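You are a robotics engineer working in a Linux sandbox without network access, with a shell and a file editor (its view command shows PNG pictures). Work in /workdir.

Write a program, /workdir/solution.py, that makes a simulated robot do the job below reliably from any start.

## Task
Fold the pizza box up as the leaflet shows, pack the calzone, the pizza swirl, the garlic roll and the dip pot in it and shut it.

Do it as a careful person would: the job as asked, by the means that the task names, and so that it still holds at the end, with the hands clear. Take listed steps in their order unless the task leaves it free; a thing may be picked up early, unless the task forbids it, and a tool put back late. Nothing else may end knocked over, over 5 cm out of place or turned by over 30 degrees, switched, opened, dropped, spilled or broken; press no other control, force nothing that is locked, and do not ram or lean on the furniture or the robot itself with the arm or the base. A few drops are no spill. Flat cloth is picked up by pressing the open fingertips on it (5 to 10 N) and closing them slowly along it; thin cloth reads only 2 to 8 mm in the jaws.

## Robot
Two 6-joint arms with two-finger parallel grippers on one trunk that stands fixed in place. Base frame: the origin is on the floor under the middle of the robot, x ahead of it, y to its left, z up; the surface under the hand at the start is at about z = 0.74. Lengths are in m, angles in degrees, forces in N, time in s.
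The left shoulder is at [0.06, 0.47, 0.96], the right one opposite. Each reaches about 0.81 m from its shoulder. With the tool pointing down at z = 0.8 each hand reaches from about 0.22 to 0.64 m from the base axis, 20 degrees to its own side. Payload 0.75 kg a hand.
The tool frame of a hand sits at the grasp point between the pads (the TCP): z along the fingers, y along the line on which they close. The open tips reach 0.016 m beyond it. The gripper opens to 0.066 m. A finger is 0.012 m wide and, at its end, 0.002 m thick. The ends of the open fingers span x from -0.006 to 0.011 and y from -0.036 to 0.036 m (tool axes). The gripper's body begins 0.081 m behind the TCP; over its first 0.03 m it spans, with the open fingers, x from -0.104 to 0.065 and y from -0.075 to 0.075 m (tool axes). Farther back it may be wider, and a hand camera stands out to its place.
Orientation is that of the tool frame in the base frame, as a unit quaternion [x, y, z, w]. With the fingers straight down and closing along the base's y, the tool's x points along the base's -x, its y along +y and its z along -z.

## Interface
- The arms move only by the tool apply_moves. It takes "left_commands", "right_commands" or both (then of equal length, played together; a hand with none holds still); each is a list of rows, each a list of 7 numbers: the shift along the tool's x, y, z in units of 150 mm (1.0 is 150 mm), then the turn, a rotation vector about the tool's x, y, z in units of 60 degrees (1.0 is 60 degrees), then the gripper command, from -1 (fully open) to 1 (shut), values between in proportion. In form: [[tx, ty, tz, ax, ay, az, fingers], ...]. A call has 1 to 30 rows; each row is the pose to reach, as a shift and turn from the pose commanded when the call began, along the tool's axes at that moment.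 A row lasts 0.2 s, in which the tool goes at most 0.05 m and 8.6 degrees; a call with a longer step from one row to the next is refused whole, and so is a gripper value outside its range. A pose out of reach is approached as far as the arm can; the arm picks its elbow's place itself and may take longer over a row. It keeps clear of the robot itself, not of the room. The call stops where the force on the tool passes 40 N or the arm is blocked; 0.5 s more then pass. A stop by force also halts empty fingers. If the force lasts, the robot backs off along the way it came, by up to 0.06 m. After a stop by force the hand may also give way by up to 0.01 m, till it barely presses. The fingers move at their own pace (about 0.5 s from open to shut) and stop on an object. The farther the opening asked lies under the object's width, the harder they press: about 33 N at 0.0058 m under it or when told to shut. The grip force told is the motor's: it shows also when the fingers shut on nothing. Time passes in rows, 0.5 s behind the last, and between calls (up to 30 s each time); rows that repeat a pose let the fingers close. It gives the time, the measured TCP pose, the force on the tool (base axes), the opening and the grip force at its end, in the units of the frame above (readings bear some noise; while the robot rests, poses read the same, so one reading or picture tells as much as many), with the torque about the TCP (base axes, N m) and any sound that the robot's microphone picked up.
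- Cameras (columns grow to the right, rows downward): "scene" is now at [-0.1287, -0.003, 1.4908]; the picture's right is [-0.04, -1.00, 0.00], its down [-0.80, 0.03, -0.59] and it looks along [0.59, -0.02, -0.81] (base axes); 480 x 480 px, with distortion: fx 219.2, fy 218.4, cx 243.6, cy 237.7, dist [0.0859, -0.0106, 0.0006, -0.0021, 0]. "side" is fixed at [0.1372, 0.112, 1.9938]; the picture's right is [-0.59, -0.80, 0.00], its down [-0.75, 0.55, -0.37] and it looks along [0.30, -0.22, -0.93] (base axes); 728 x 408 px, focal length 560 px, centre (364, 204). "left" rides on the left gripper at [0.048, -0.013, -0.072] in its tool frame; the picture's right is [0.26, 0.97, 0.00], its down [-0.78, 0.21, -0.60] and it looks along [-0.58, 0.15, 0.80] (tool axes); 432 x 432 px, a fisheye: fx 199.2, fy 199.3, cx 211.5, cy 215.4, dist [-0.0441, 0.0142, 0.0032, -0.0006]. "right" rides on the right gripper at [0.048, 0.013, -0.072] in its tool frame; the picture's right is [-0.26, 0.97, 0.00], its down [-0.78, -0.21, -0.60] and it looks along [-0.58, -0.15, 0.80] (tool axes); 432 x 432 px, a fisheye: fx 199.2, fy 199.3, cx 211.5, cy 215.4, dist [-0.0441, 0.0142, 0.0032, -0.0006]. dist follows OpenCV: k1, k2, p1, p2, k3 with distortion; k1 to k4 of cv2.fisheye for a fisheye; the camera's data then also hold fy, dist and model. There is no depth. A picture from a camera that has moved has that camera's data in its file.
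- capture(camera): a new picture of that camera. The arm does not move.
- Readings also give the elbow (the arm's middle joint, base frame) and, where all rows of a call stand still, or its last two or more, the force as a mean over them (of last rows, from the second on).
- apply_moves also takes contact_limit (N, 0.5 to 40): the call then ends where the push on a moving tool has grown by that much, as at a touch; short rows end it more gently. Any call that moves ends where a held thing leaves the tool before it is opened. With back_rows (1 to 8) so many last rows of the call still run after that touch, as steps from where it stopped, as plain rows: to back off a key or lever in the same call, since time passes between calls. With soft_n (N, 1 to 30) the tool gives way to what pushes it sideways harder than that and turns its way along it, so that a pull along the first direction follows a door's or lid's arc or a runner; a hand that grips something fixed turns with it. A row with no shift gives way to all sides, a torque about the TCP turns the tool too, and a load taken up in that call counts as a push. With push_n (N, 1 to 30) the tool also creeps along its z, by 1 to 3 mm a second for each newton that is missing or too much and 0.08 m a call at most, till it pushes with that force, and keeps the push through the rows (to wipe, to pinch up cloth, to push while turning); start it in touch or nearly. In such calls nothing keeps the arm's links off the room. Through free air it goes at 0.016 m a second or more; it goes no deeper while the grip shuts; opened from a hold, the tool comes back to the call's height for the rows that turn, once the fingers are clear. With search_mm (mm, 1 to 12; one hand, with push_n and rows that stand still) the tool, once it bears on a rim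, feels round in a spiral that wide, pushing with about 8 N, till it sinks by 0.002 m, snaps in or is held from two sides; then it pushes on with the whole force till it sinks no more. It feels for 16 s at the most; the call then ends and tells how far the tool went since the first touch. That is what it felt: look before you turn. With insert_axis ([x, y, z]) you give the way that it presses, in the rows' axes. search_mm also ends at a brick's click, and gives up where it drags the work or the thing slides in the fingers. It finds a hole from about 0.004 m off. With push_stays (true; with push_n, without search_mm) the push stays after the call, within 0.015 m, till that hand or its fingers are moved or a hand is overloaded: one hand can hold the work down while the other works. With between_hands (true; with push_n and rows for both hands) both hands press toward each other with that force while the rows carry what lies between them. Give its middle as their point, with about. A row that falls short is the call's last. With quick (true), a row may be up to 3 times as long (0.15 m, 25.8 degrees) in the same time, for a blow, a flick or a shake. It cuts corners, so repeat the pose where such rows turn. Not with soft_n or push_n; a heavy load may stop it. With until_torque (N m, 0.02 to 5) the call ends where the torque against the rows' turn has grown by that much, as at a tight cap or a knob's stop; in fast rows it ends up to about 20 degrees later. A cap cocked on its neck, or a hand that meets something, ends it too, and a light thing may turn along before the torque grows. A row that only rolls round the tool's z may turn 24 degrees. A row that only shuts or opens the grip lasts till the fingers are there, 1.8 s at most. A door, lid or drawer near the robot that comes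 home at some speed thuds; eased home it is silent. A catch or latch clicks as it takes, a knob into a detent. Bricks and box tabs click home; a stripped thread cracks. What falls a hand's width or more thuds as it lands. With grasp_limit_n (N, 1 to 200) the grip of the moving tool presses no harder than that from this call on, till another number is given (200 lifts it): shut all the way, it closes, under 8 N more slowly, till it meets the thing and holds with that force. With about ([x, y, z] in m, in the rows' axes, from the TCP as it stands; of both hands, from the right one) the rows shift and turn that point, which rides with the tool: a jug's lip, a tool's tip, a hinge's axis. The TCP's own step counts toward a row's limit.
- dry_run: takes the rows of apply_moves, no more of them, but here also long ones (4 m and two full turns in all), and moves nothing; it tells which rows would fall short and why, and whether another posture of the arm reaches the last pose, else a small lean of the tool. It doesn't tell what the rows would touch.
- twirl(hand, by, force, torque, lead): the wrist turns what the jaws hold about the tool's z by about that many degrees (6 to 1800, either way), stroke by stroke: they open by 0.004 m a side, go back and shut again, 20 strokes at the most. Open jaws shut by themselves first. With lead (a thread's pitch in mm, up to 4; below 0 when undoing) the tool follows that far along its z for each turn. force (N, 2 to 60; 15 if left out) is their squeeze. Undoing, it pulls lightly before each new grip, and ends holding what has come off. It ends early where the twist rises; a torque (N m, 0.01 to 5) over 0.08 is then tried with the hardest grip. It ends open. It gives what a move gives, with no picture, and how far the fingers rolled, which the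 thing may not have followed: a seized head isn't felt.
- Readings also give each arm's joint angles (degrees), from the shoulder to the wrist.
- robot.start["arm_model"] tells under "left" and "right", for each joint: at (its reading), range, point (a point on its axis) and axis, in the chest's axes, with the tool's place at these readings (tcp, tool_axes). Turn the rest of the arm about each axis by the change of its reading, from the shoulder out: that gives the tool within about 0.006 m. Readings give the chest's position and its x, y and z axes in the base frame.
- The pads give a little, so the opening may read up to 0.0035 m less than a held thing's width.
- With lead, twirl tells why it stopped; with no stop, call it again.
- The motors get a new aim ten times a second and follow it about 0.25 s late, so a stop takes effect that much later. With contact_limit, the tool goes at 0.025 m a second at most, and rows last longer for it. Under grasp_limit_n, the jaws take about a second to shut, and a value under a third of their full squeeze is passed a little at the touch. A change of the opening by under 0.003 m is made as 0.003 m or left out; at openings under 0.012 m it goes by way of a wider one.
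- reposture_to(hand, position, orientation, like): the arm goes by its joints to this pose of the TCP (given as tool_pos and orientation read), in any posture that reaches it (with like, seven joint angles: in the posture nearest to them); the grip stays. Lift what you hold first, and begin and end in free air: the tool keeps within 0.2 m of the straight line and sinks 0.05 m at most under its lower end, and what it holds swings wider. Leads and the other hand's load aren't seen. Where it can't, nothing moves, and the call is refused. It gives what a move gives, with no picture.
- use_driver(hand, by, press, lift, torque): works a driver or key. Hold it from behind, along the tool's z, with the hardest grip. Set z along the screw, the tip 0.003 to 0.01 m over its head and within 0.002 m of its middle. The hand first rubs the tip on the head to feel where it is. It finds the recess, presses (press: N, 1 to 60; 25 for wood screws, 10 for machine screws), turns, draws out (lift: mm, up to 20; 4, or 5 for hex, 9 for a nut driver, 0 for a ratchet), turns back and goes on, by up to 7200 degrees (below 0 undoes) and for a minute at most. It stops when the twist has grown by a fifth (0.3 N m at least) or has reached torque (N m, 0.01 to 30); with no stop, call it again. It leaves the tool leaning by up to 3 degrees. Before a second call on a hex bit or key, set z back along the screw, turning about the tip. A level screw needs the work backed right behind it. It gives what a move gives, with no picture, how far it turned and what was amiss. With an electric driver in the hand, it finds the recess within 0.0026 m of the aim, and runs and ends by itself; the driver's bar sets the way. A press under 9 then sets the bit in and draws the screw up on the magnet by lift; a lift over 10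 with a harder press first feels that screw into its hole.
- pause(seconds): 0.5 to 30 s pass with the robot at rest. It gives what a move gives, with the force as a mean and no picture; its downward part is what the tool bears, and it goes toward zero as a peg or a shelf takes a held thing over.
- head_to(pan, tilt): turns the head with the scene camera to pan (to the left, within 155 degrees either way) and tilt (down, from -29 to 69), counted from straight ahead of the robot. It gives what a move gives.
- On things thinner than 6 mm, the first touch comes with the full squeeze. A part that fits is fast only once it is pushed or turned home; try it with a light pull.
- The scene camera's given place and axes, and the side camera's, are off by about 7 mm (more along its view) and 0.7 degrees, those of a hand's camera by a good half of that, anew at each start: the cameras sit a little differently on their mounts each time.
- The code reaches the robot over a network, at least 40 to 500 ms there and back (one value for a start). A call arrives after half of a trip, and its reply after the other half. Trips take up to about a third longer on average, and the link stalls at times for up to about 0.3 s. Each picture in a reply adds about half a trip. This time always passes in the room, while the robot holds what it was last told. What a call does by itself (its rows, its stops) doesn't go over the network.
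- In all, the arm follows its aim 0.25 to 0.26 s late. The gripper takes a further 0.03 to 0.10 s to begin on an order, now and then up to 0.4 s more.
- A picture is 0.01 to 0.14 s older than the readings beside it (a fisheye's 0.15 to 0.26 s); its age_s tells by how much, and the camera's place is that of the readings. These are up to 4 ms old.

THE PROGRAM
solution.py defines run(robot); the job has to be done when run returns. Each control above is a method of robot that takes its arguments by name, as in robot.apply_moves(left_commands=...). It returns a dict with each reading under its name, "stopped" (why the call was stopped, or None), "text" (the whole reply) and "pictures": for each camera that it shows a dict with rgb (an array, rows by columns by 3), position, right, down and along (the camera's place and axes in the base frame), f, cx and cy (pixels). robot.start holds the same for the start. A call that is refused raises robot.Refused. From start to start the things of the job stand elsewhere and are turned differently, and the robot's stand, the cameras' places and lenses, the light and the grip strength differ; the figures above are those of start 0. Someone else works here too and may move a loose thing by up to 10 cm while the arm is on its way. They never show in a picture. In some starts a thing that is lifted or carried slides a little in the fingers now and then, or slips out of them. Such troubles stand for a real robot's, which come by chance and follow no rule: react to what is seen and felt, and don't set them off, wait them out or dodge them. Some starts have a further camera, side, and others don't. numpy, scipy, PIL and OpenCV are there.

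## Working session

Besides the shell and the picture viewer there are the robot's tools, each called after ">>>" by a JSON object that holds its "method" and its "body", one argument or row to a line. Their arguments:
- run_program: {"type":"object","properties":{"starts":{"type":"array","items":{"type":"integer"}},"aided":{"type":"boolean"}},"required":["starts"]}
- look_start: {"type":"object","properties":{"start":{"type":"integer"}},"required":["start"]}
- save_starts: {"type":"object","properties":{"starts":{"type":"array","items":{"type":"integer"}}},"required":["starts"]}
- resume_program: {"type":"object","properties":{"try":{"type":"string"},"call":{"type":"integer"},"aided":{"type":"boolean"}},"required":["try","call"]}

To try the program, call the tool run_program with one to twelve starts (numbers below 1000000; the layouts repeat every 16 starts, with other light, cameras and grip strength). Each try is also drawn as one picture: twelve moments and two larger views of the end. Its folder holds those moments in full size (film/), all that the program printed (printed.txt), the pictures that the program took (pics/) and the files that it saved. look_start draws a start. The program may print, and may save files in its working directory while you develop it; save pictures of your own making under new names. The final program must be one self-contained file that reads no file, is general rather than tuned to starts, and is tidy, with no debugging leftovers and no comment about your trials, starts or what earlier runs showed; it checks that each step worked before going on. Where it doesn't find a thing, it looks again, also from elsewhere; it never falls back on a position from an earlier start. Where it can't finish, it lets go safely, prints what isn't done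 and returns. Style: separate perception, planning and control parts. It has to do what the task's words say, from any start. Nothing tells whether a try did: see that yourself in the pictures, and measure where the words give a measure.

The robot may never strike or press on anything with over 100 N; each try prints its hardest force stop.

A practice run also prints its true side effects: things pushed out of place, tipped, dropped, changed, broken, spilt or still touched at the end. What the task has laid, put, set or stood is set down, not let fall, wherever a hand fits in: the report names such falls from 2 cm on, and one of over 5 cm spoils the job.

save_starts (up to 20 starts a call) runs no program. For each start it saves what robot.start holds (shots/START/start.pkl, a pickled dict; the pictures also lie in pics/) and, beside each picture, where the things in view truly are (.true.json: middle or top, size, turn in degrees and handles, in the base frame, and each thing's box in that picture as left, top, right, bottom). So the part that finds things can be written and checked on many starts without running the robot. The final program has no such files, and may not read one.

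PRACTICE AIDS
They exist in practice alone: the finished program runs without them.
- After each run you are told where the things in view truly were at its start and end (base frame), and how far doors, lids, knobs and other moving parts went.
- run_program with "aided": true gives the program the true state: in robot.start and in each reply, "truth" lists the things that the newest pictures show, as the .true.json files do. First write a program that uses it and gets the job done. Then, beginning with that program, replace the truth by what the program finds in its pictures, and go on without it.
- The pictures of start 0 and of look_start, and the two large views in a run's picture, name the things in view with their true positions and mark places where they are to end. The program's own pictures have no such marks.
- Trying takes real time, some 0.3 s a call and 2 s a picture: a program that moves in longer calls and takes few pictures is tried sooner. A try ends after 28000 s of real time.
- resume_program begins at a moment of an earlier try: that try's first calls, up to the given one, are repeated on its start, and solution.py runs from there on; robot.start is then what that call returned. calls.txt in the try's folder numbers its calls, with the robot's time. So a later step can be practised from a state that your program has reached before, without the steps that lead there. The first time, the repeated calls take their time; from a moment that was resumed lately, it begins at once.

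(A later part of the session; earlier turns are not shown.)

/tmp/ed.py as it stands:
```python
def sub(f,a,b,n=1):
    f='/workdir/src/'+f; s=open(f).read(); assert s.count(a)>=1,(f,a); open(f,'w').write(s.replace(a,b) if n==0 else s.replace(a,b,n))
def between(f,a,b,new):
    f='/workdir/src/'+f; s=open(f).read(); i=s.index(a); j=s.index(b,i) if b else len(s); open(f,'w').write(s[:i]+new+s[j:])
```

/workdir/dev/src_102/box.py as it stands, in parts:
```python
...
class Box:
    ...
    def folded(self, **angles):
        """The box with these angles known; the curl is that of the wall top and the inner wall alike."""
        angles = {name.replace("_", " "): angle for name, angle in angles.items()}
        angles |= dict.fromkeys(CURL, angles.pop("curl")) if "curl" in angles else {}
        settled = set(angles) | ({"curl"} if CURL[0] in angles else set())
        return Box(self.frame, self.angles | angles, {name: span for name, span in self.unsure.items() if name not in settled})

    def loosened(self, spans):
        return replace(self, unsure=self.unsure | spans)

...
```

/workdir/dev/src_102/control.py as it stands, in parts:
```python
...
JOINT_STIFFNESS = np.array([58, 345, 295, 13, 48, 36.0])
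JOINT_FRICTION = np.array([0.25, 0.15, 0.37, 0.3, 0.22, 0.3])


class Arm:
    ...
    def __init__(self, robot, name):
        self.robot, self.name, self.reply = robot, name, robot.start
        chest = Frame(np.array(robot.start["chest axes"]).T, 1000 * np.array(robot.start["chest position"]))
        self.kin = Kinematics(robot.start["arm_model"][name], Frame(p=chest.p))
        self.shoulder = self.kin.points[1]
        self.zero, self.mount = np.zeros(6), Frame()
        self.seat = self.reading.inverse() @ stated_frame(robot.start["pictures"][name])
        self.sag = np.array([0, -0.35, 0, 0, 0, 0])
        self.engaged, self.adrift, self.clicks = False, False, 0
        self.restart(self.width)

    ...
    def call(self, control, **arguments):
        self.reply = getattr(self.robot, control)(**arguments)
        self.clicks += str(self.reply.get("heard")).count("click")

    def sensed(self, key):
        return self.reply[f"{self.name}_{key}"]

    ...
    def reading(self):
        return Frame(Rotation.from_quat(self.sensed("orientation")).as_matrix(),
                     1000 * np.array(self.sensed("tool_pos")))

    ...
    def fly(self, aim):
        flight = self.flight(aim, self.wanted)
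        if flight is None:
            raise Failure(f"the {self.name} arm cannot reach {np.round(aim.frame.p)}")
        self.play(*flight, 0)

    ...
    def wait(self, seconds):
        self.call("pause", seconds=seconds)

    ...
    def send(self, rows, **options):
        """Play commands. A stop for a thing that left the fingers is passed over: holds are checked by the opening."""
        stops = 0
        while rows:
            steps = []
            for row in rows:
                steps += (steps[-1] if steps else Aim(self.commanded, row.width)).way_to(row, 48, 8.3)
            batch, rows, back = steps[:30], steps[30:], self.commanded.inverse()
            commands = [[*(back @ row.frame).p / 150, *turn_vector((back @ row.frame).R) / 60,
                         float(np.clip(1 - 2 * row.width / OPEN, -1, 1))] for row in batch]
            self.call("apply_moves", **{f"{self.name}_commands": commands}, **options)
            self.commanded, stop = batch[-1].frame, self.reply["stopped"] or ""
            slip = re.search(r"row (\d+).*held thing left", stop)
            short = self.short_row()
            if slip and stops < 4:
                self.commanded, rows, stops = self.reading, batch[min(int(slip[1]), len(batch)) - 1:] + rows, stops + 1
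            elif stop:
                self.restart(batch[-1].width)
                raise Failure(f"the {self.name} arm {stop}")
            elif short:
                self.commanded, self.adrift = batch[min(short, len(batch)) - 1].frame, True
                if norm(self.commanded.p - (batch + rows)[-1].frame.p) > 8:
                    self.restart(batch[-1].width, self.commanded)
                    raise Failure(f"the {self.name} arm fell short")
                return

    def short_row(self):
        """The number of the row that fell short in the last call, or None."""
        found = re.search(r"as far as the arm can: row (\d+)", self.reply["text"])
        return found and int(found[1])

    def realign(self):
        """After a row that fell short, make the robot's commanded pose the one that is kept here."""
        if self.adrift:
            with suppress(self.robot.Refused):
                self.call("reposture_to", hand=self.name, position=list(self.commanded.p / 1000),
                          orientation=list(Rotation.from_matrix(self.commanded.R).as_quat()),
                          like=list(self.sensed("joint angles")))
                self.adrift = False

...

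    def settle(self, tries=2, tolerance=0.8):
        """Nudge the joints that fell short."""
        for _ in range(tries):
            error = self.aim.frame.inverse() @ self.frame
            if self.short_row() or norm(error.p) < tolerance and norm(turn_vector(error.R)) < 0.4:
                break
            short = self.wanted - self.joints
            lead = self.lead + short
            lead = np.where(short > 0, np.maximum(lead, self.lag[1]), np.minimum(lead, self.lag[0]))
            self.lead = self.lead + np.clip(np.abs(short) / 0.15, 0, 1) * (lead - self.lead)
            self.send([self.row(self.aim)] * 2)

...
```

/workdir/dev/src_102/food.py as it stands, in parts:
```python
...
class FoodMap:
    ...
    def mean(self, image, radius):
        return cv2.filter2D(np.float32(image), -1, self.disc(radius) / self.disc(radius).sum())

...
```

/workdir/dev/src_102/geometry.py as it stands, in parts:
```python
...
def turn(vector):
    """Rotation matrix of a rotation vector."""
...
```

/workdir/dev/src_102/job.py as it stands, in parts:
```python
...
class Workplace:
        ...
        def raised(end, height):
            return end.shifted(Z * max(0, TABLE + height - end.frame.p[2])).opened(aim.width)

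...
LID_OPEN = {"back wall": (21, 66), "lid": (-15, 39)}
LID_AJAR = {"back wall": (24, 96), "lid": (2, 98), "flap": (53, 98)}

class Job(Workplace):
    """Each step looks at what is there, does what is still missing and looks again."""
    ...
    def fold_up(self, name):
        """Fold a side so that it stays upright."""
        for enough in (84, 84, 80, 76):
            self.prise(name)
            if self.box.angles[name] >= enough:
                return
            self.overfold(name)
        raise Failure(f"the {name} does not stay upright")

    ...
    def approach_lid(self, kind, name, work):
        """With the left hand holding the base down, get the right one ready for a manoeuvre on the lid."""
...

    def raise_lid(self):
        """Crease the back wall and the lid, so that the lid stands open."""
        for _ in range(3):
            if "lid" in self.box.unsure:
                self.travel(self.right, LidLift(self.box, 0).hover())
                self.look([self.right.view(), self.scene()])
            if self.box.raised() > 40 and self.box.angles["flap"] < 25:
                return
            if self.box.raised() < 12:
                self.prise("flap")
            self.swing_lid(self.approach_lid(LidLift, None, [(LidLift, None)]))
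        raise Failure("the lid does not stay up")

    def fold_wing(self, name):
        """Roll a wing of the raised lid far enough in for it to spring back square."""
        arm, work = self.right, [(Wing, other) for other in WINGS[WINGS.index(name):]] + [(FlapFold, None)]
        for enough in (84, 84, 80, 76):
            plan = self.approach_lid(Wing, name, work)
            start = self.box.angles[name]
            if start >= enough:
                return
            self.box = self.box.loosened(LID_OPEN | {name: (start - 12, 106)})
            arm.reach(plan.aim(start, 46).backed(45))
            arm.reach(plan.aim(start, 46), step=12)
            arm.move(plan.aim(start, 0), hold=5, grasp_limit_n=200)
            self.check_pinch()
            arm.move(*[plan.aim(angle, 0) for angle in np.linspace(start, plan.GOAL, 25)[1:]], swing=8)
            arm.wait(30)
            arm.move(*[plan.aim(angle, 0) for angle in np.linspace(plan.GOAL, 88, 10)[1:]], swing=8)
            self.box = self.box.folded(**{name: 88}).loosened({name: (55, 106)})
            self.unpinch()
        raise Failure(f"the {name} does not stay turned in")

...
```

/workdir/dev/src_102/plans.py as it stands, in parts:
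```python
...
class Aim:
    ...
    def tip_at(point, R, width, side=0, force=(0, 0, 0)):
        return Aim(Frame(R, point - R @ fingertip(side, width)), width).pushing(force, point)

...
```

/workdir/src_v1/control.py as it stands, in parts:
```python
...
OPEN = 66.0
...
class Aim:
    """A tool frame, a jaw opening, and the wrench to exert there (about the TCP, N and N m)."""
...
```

```bash
cd /workdir; cat > solution.py <<'E'
import sys; sys.path.insert(0,'/workdir/src')
from job import *
def run(robot):
    job=Job(robot); np.set_printoptions(precision=2,suppress=True)
    for arm in job.arms:
        s=np.sign(arm.shoulder[1]); rng=np.random.default_rng(0)
        aims=[Aim.tip_at(np.array([rng.uniform(280,480),s*rng.uniform(120,450),TABLE+rng.uniform(150,260)]),turn(X*rng.uniform(-20,20))@turn(Z*rng.uniform(-80,80))@DOWN,OPEN) for _ in range(7)]
        for phase in range(2):
            E=[]
            for aim in aims:
                arm.fly(aim); arm.wait(0.5); E.append(arm.wanted+arm.lead-arm.joints-np.where(arm.travel<0,*arm.lag)+arm.sag*arm.load)
            print(arm.name,phase,'sag',np.mean(E,0),'sd',np.std(E,0))
            before=arm.reading; t=arm.sensed('finger_force'); c=arm.reply['clock']
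            arm.adrift=True; arm.realign(); print('  realign',arm.adrift,(arm.reading.p-before.p).round(1),round(arm.reply['clock']-c,1),arm.reply['stopped'])
E
```

```text
(no output)
```

>>> {"method": "run_program", "body": {
  "starts": [169,149],
  "aided": true
}}

```text
start 169: the program crashed; ended at 59 s after 34 calls; force stops 0; side effects: none; picture: runs/108_start169/film.png
truly, at the start (base frame, m): pizza box middle [0.403, -0.21, 0.741], turned 172.0 degrees; calzone middle [0.349, 0.12, 0.762], turned -84.0 degrees; pizza box inside top [0.403, -0.211, 0.743], turned 172.0 degrees; pizza swirl middle [0.429, 0.12, 0.76], turned -50.0 degrees; garlic roll middle [0.509, 0.121, 0.762], turned -90.0 degrees; dip pot middle [0.587, 0.122, 0.762], turned -80.0 degrees; pizza box right front ear middle [0.307, -0.072, 0.741], turned to -0.0 degrees (shut 90.0, open 0.0); pizza box right side middle [0.289, -0.193, 0.741], turned to 0.0 degrees (shut 90.0, open 0.0); pizza box front wall middle [0.421, -0.09, 0.741], turned to -0.0 degrees (shut 90.0, open 0.0); pizza box wall top middle [0.425, -0.063, 0.741], turned to -0.0 degrees (shut 90.0, open 0.0); pizza box inner wall middle [0.429, -0.036, 0.741], turned to 0.0 degrees (shut 90.0, open 0.0); pizza box right back ear middle [0.272, -0.312, 0.741], turned to 0.0 degrees (shut 90.0, open 0.0); pizza box back wall middle [0.386, -0.329, 0.741], turned to -0.0 degrees (shut 90.0, open 0.0); pizza box left front ear middle [0.535, -0.105, 0.741], turned to -0.0 degrees (shut 90.0, open 0.0); pizza box left side middle [0.518, -0.226, 0.741], turned to 0.0 degrees (shut 90.0, open 0.0); pizza box left back ear middle [0.5, -0.345, 0.741], turned to 0.0 degrees (shut 90.0, open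 0.0)
truly, at the end (base frame, m): pizza box middle [0.403, -0.21, 0.741], turned 172.0 degrees; calzone middle [0.349, 0.12, 0.762], turned -84.0 degrees; pizza box inside top [0.403, -0.211, 0.743], turned 172.0 degrees; pizza swirl middle [0.429, 0.12, 0.76], turned -50.0 degrees; garlic roll middle [0.509, 0.121, 0.762], turned -90.0 degrees; dip pot middle [0.587, 0.122, 0.762], turned -80.0 degrees; folded class t-shirt middle [0.426, 0.323, 0.791], turned -90.0 degrees; folded class t-shirt middle [0.428, 0.33, 0.771], turned -89.0 degrees; folded class t-shirt middle [0.416, 0.324, 0.75], turned -91.0 degrees; cooling board middle [0.469, 0.121, 0.745], turned -90.0 degrees; pizza box left back ear middle [0.5, -0.345, 0.741], turned to 0.0 degrees (shut 90.0, open 0.0); pizza box back wall middle [0.386, -0.329, 0.741], turned to -0.0 degrees (shut 90.0, open 0.0); pizza box left side middle [0.518, -0.226, 0.741], turned to 0.0 degrees (shut 90.0, open 0.0); pizza box left lid wing middle [0.474, -0.462, 0.741], turned to 0.0 degrees (shut 90.0, open 0.0); pizza box lid middle [0.369, -0.443, 0.741], turned to 0.0 degrees (shut 90.0, open 0.0); pizza box right back ear middle [0.272, -0.312, 0.741], turned to 0.0 degrees (shut 90.0, open 0.0)
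truly, parts that move: pizza box right front ear turns from 90 (shut) to 0 (open) degrees: -0 at the start, -0 to -0 on the way, -0 at the end; pizza box right side turns from 90 (shut) to 0 (open) degrees: 0 at the start, 0 to 0 on the way, 0 at the end; pizza box front wall turns from 90 (shut) to 0 (open) degrees: -0 at the start, -0 to -0 on the way, -0 at the end; pizza box wall top turns from 90 (shut) to 0 (open) degrees: -0 at the start, -0 to -0 on the way, -0 at the end; pizza box inner wall turns from 90 (shut) to 0 (open) degrees: 0 at the start, 0 to 0 on the way, 0 at the end; pizza box right back ear turns from 90 (shut) to 0 (open) degrees: 0 at the start, 0 to 0 on the way, 0 at the end; pizza box back wall turns from 90 (shut) to 0 (open) degrees: -0 at the start, -0 to -0 on the way, -0 at the end; pizza box left front ear turns from 90 (shut) to 0 (open) degrees: -0 at the start, -0 to -0 on the way, -0 at the end
left 0 sag [-0.35 -0.77 -0.45  1.23  0.14 -0.55] sd [0.14 0.47 0.16 0.23 0.12 0.29]
  realign False [-0.9 -3.2 -0.1] 0.9 None
left 1 sag [-0.03 -0.88 -0.58  0.16  0.15  0.05] sd [0.17 0.23 0.15 0.14 0.23 0.21]
  realign False [ 0.5 -0.4 -0.1] 0.9 None
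Traceback (most recent call last):
  File "solution.py", line 11, in run
    arm.fly(aim); arm.wait(0.5); E.append(arm.wanted+arm.lead-arm.joints-np.where(arm.travel<0,*arm.lag)+arm.sag*arm.load)
    ~~~~~~~^^^^^
  File "/workdir/src/control.py", line 146, in fly
    raise Failure(f"the {self.name} arm cannot reach {np.round(aim.frame.p)}")
geometry.Failure: the right arm cannot reach [ 445. -114.  999.]

start 149: the program crashed; ended at 57 s after 34 calls; force stops 0; side effects: none; picture: runs/108_start149/film.png
truly, at the start (base frame, m): pizza box middle [0.423, -0.162, 0.741], turned 179.0 degrees; calzone middle [0.254, 0.104, 0.762], turned -80.0 degrees; pizza box inside top [0.423, -0.163, 0.743], turned 179.0 degrees; pizza swirl middle [0.334, 0.11, 0.76], turned -46.0 degrees; garlic roll middle [0.414, 0.116, 0.762], turned -86.0 degrees; dip pot middle [0.492, 0.122, 0.762], turned -76.0 degrees; pizza box right side middle [0.307, -0.16, 0.741], turned to 0.0 degrees (shut 90.0, open 0.0); pizza box front wall middle [0.424, -0.041, 0.741], turned to -0.0 degrees (shut 90.0, open 0.0); pizza box back wall middle [0.421, -0.282, 0.741], turned to -0.0 degrees (shut 90.0, open 0.0); pizza box right front ear middle [0.309, -0.038, 0.741], turned to -0.0 degrees (shut 90.0, open 0.0); pizza box right back ear middle [0.306, -0.281, 0.741], turned to 0.0 degrees (shut 90.0, open 0.0); pizza box wall top middle [0.425, -0.014, 0.741], turned to -0.0 degrees (shut 90.0, open 0.0); pizza box left side middle [0.539, -0.163, 0.741], turned to 0.0 degrees (shut 90.0, open 0.0); cooling board middle [0.374, 0.113, 0.745], turned -86.0 degrees; pizza box inner wall middle [0.425, 0.013, 0.741], turned to 0.0 degrees (shut 90.0, open 0.0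); pizza box left front ear middle [0.54, -0.041, 0.741], turned to -0.0 degrees (shut 90.0, open 0.0)
truly, at the end (base frame, m): pizza box middle [0.423, -0.162, 0.741], turned 179.0 degrees; calzone middle [0.254, 0.104, 0.762], turned -80.0 degrees; pizza box inside top [0.423, -0.163, 0.743], turned 179.0 degrees; pizza swirl middle [0.334, 0.11, 0.76], turned -46.0 degrees; garlic roll middle [0.414, 0.116, 0.762], turned -86.0 degrees; dip pot middle [0.492, 0.122, 0.762], turned -76.0 degrees; folded class t-shirt middle [0.426, 0.323, 0.791], turned -90.0 degrees; folded class t-shirt middle [0.428, 0.33, 0.771], turned -89.0 degrees; folded class t-shirt middle [0.416, 0.324, 0.75], turned -91.0 degrees; cooling board middle [0.374, 0.113, 0.745], turned -86.0 degrees; pizza box back wall middle [0.421, -0.282, 0.741], turned to -0.0 degrees (shut 90.0, open 0.0); pizza box left back ear middle [0.537, -0.283, 0.741], turned to 0.0 degrees (shut 90.0, open 0.0); pizza box lid middle [0.42, -0.398, 0.741], turned to 0.0 degrees (shut 90.0, open 0.0); pizza box left lid wing middle [0.526, -0.402, 0.741], turned to 0.0 degrees (shut 90.0, open 0.0); pizza box inner wall middle [0.425, 0.013, 0.741], turned to 0.0 degrees (shut 90.0, open 0.0); pizza box right back ear middle [0.306, -0.281, 0.741], turned to 0.0 degrees (shut 90.0, open 0.0)
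truly, parts that move: pizza box right side turns from 90 (shut) to 0 (open) degrees: 0 at the start, 0 to 0 on the way, 0 at the end; pizza box front wall turns from 90 (shut) to 0 (open) degrees: -0 at the start, -0 to -0 on the way, -0 at the end; pizza box back wall turns from 90 (shut) to 0 (open) degrees: -0 at the start, -0 to -0 on the way, -0 at the end; pizza box right front ear turns from 90 (shut) to 0 (open) degrees: -0 at the start, -0 to -0 on the way, -0 at the end; pizza box right back ear turns from 90 (shut) to 0 (open) degrees: 0 at the start, 0 to 0 on the way, 0 at the end; pizza box wall top turns from 90 (shut) to 0 (open) degrees: -0 at the start, -0 to -0 on the way, -0 at the end; pizza box left side turns from 90 (shut) to 0 (open) degrees: 0 at the start, 0 to 0 on the way, 0 at the end; pizza box inner wall turns from 90 (shut) to 0 (open) degrees: 0 at the start, 0 to 0 on the way, 0 at the end
left 0 sag [ 0.15  0.08 -0.5  -0.52  0.26  0.25] sd [0.24 0.26 0.31 0.39 0.28 0.42]
  realign False [ 0.3  1.5 -7.4] 0.8 None
left 1 sag [-0.06 -0.78 -0.61  0.11  0.03 -0.05] sd [0.14 0.44 0.25 0.17 0.24 0.17]
  realign False [ 0.2 -0.1  0.5] 0.8 None
Traceback (most recent call last):
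  File "solution.py", line 11, in run
    arm.fly(aim); arm.wait(0.5); E.append(arm.wanted+arm.lead-arm.joints-np.where(arm.travel<0,*arm.lag)+arm.sag*arm.load)
    ~~~~~~~^^^^^
  File "/workdir/src/control.py", line 146, in fly
    raise Failure(f"the {self.name} arm cannot reach {np.round(aim.frame.p)}")
geometry.Failure: the right arm cannot reach [ 445. -114.  999.]
```

```bash
cd /workdir; cat > /tmp/e1.py <<'E'
exec(open('/tmp/ed.py').read())
sub('control.py','''JOINT_FRICTION = np.array([0.25, 0.15, 0.37, 0.3, 0.22, 0.3])
''','''JOINT_FRICTION = np.array([0.25, 0.15, 0.37, 0.3, 0.22, 0.3])
JOINT_SAG = np.array([0, -0.8, -0.55, 0, 0, 0])
''')
sub('control.py','''        self.sag = np.array([0, -0.35, 0, 0, 0, 0])
        self.engaged, self.adrift, self.clicks = False, False, 0
''','''        self.sag = JOINT_SAG
        self.engaged, self.adrift, self.clicks = False, True, 0
''')
sub('control.py','''            short = self.short_row()
            if slip and stops < 4:''','''            short = self.short_row()
            self.adrift |= bool(stop or short)
            if slip and stops < 4:''')
sub('control.py','''                self.commanded, self.adrift = batch[min(short, len(batch)) - 1].frame, True
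''','''                self.commanded = batch[min(short, len(batch)) - 1].frame
''')
between('control.py','    def realign(self):','    def settle(self','''    def surprise(self):
        """How much farther each joint has stayed behind its command than it should in free air."""
        return self.lead + self.wanted - self.joints - np.where(self.travel < 0, *self.lag)

    def realign(self):
        """In free air, make the robot's commanded pose the one kept here, if a stop or the readings put that in doubt."""
        astray = np.abs(self.surprise() + self.sag - JOINT_SAG)[np.abs(self.travel) > 0.3].max(initial=0) > 1.6
        if self.adrift or astray:
            with suppress(self.robot.Refused):
                self.call("reposture_to", hand=self.name, position=list(self.commanded.p / 1000),
                          orientation=list(Rotation.from_matrix(self.commanded.R).as_quat()),
                          like=list(self.sensed("joint angles")))
                self.adrift, self.travel = False, np.zeros(6)
                self.sag = JOINT_SAG if astray else self.sag

    def learn(self):
        """Learn the joints' sag from a move through free air."""
        surprise = self.surprise()
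        self.sag = self.sag + 0.4 * surprise / self.load * ((np.abs(self.travel) > 0.3) & (np.abs(surprise) < 2))
        self.travel = np.zeros(6)

''')
sub('job.py','''LID_AJAR =''','''LID_LOW = {"back wall": (0, 66), "lid": (-15, 39)}
LID_AJAR =''')
sub('job.py','''    def raise_lid(self):''','''    def raise_lid(self, enough=40):''')
sub('job.py','''self.box.raised() > 40 and''','''self.box.raised() > enough and''')
sub('job.py','''        for enough in (84, 84, 80, 76):
            plan = self.approach_lid(Wing, name, work)
''','''        self.raise_lid(28)
        for enough in (84, 84, 80, 76):
            plan = self.approach_lid(Wing, name, work)
''')
sub('job.py','''self.box.loosened(LID_OPEN | {name: (start - 12, 106)})''','''self.box.loosened(LID_LOW | {name: (start - 12, 106)})''')
sub('job.py','''self.box.folded(**{name: 88}).loosened({name: (55, 106)})''','''self.box.folded(**{name: 88}).loosened(LID_OPEN | {name: (55, 106)})''')
E
python /tmp/e1.py; cat /tmp/ed.py; grep -n "def realign" -B6 -A24 src/control.py; grep -n "reposture\|class Spy" -A3 src/harness.py dev/mock.py | head -60
```

```text
def sub(f,a,b,n=1):
    f='/workdir/src/'+f; s=open(f).read(); assert s.count(a)>=1,(f,a); open(f,'w').write(s.replace(a,b) if n==0 else s.replace(a,b,n))
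def between(f,a,b,new):
    f='/workdir/src/'+f; s=open(f).read(); i=s.index(a); j=s.index(b,i) if b else len(s); open(f,'w').write(s[:i]+new+s[j:])
216-        return found and int(found[1])
217-
218-    def surprise(self):
219-        """How much farther each joint has stayed behind its command than it should in free air."""
220-        return self.lead + self.wanted - self.joints - np.where(self.travel < 0, *self.lag)
221-
222:    def realign(self):
223-        """In free air, make the robot's commanded pose the one kept here, if a stop or the readings put that in doubt."""
224-        astray = np.abs(self.surprise() + self.sag - JOINT_SAG)[np.abs(self.travel) > 0.3].max(initial=0) > 1.6
225-        if self.adrift or astray:
226-            with suppress(self.robot.Refused):
227-                self.call("reposture_to", hand=self.name, position=list(self.commanded.p / 1000),
228-                          orientation=list(Rotation.from_matrix(self.commanded.R).as_quat()),
229-                          like=list(self.sensed("joint angles")))
230-                self.adrift, self.travel = False, np.zeros(6)
231-                self.sag = JOINT_SAG if astray else self.sag
232-
233-    def learn(self):
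234-        """Learn the joints' sag from a move through free air."""
235-        surprise = self.surprise()
236-        self.sag = self.sag + 0.4 * surprise / self.load * ((np.abs(self.travel) > 0.3) & (np.abs(surprise) < 2))
237-        self.travel = np.zeros(6)
238-
239-    def settle(self, tries=2, tolerance=0.8):
240-        """Nudge the joints that fell short."""
241-        for _ in range(tries):
242-            error = self.aim.frame.inverse() @ self.frame
243-            if self.short_row() or norm(error.p) < tolerance and norm(turn_vector(error.R)) < 0.4:
244-                break
245-            short = self.wanted - self.joints
246-            lead = self.lead + short
src/harness.py:7:class Spy:
src/harness.py-8-    def __init__(s,robot,calls=0):
src/harness.py-9-        s.r=robot; s.start=robot.start; s.Refused=robot.Refused; s.calls=calls; s.truth={}; s.log=[]; s.t0=time.time(); s.clock=0; s.note('start',{},robot.start)
src/harness.py-10-    def note(s,name,kw,r):
```

```bash
cd /workdir; cat >> src/devjob.py <<'E'

_realign=Arm.realign
def _logged(arm):
    e=(arm.surprise()+arm.sag-JOINT_SAG)*(np.abs(arm.travel)>0.3); was=arm.adrift; c=arm.robot.calls
    _realign(arm)
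    with open('sync.txt','a') as f: print(c,arm.name,int(was),int(arm.robot.calls>c),int(arm.adrift),*e.round(2),file=f)
Arm.realign=_logged
E
sed -n 1,40p src/harness.py; grep -n "def " dev/mock.py; cp /tmp/devsolution.py solution.py
```

```text
import pickle, time, os, sys
from geometry import *
np.set_printoptions(precision=1,suppress=True,linewidth=200)
CAL={9:dict(right=([-0.54,-0.44,0.73,1.77,-0.61,-4.25],[-8.59,-4.99,6.49,-0.28,-0.01,-0.03]),left=([-0.53,-0.06,0.13,0.78,0.65,1.22],[5.79,0.39,-4.85,-0.53,-0.04,-0.1])),
     3:dict(right=([0.63,0.14,0.25,-1.82,-0.63,4.88],[4.2,0.44,-6.61,0.12,-0.7,0.15]),left=([1.49,0.87,-0.95,-3.57,-0.87,-0.87],[3.47,1.76,-4.98,-0.38,0.15,0.3]))}
SHORT={'right side':'nS','left side':'fS','right front ear':'nFE','left front ear':'fFE','right back ear':'nBE','left back ear':'fBE','front wall':'FW','wall top':'WT','inner wall':'IW','back wall':'BW','lid':'LID','right lid wing':'nW','left lid wing':'fW','lid flap':'FL'}
class Spy:
    def __init__(s,robot,calls=0):
        s.r=robot; s.start=robot.start; s.Refused=robot.Refused; s.calls=calls; s.truth={}; s.log=[]; s.t0=time.time(); s.clock=0; s.note('start',{},robot.start)
    def note(s,name,kw,r):
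        for t in r.get('truth') or []: s.truth[t['name'].replace('pizza box ','')]=t
        s.clock=r.get('clock',s.clock); s.log.append((s.calls,name,kw,r))
        L=['STOP '+r['stopped'][:110]] if r.get('stopped') else []
        L+=['TEXT '+l[:110] for l in r.get('text','').split('\n') if any(k in l for k in('sound','heard','short','clear of'))]
        for l in L: print(s.calls,l,file=open('detail.txt','a'))
    def __getattr__(s,name):
        if name.startswith('_'): raise AttributeError(name)
        def f(**kw):
            r=getattr(s.r,name)(**kw); s.calls+=1; s.note(name,kw,r); return r
        return f
    def state(s):
        t=s.truth.get('pizza box')
        if not t: return ''
        return ' '.join('%s=%.0f'%(SHORT.get(n,n),t['now']) for n,t in s.truth.items() if 'now' in t and abs(t['now'])>0.9)+' box %d %d %d yaw %d tilt %d'%(*[round(1000*v) for v in t['centre']],(t['yaw']+360)%360-180,t['tilt'])
    def show(s,tag,a=None):
        x=''
        if a: f=a.frame; x='%s e%s r%s F%s w%.1f/%.0f'%(a.name[0],f.p-a.aim.frame.p,turn_vector(f.R@a.aim.frame.R.T),np.round(a.force).astype(int),a.width,a.sensed('finger_force'))
        st=s.state(); w=st.split(' box ')[0].split(); new=[k for k in w if k not in getattr(s,'_w',[])]; s._w=w
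        print('%d t%.0f %s'%(s.calls,s.clock,tag),x,'|',' '.join(new),'box',st.split(' box ')[-1])
    def save(s):
        pickle.dump(s.log,open('log.pkl','wb')); print('wall',round(time.time()-s.t0))
class P(pickle.Pickler):
    def persistent_id(s,o): return 'robot' if isinstance(o,Spy) else None
class U(pickle.Unpickler):
    def persistent_load(s,i): return s.spy
def checkpoint(spy,job,name):
    P(open(f'ck_{name}.pkl','wb')).dump((spy.calls,spy.truth,job))
def restore(spy,path):
    u=U(open(path,'rb')); u.spy=spy; spy.calls,truth,job=u.load(); spy.truth={**truth,**spy.truth}; return job
6:    def __init__(s,st):
9:    def apply_moves(s,**kw):
23:    def pause(s,seconds): s.clock+=seconds; return {**s.state,'stopped':None,'text':''}
26:    def prepare(s):
32:    def look(s,views): s.robot.clock+=1; s.looks+=len(views); s.box=replace(s.box,unsure={})
33:    def lever(s,plan):
36:    def scene(s): return None
37:    def lies_ready(s,f,p): return True
38:    def seat_tabs(s,a):
40:    def scoop(s,p,h): super().scoop(p,h); s.box=s.box.folded(front_wall=46).loosened(FRONT)
41:    def see_food(s,view,middle,reach):
44:    def carry_food(s,plan,goal):
46:    def approach(s,arm,kind,name=None,*a,**k):
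53:    def station(s,work):
```

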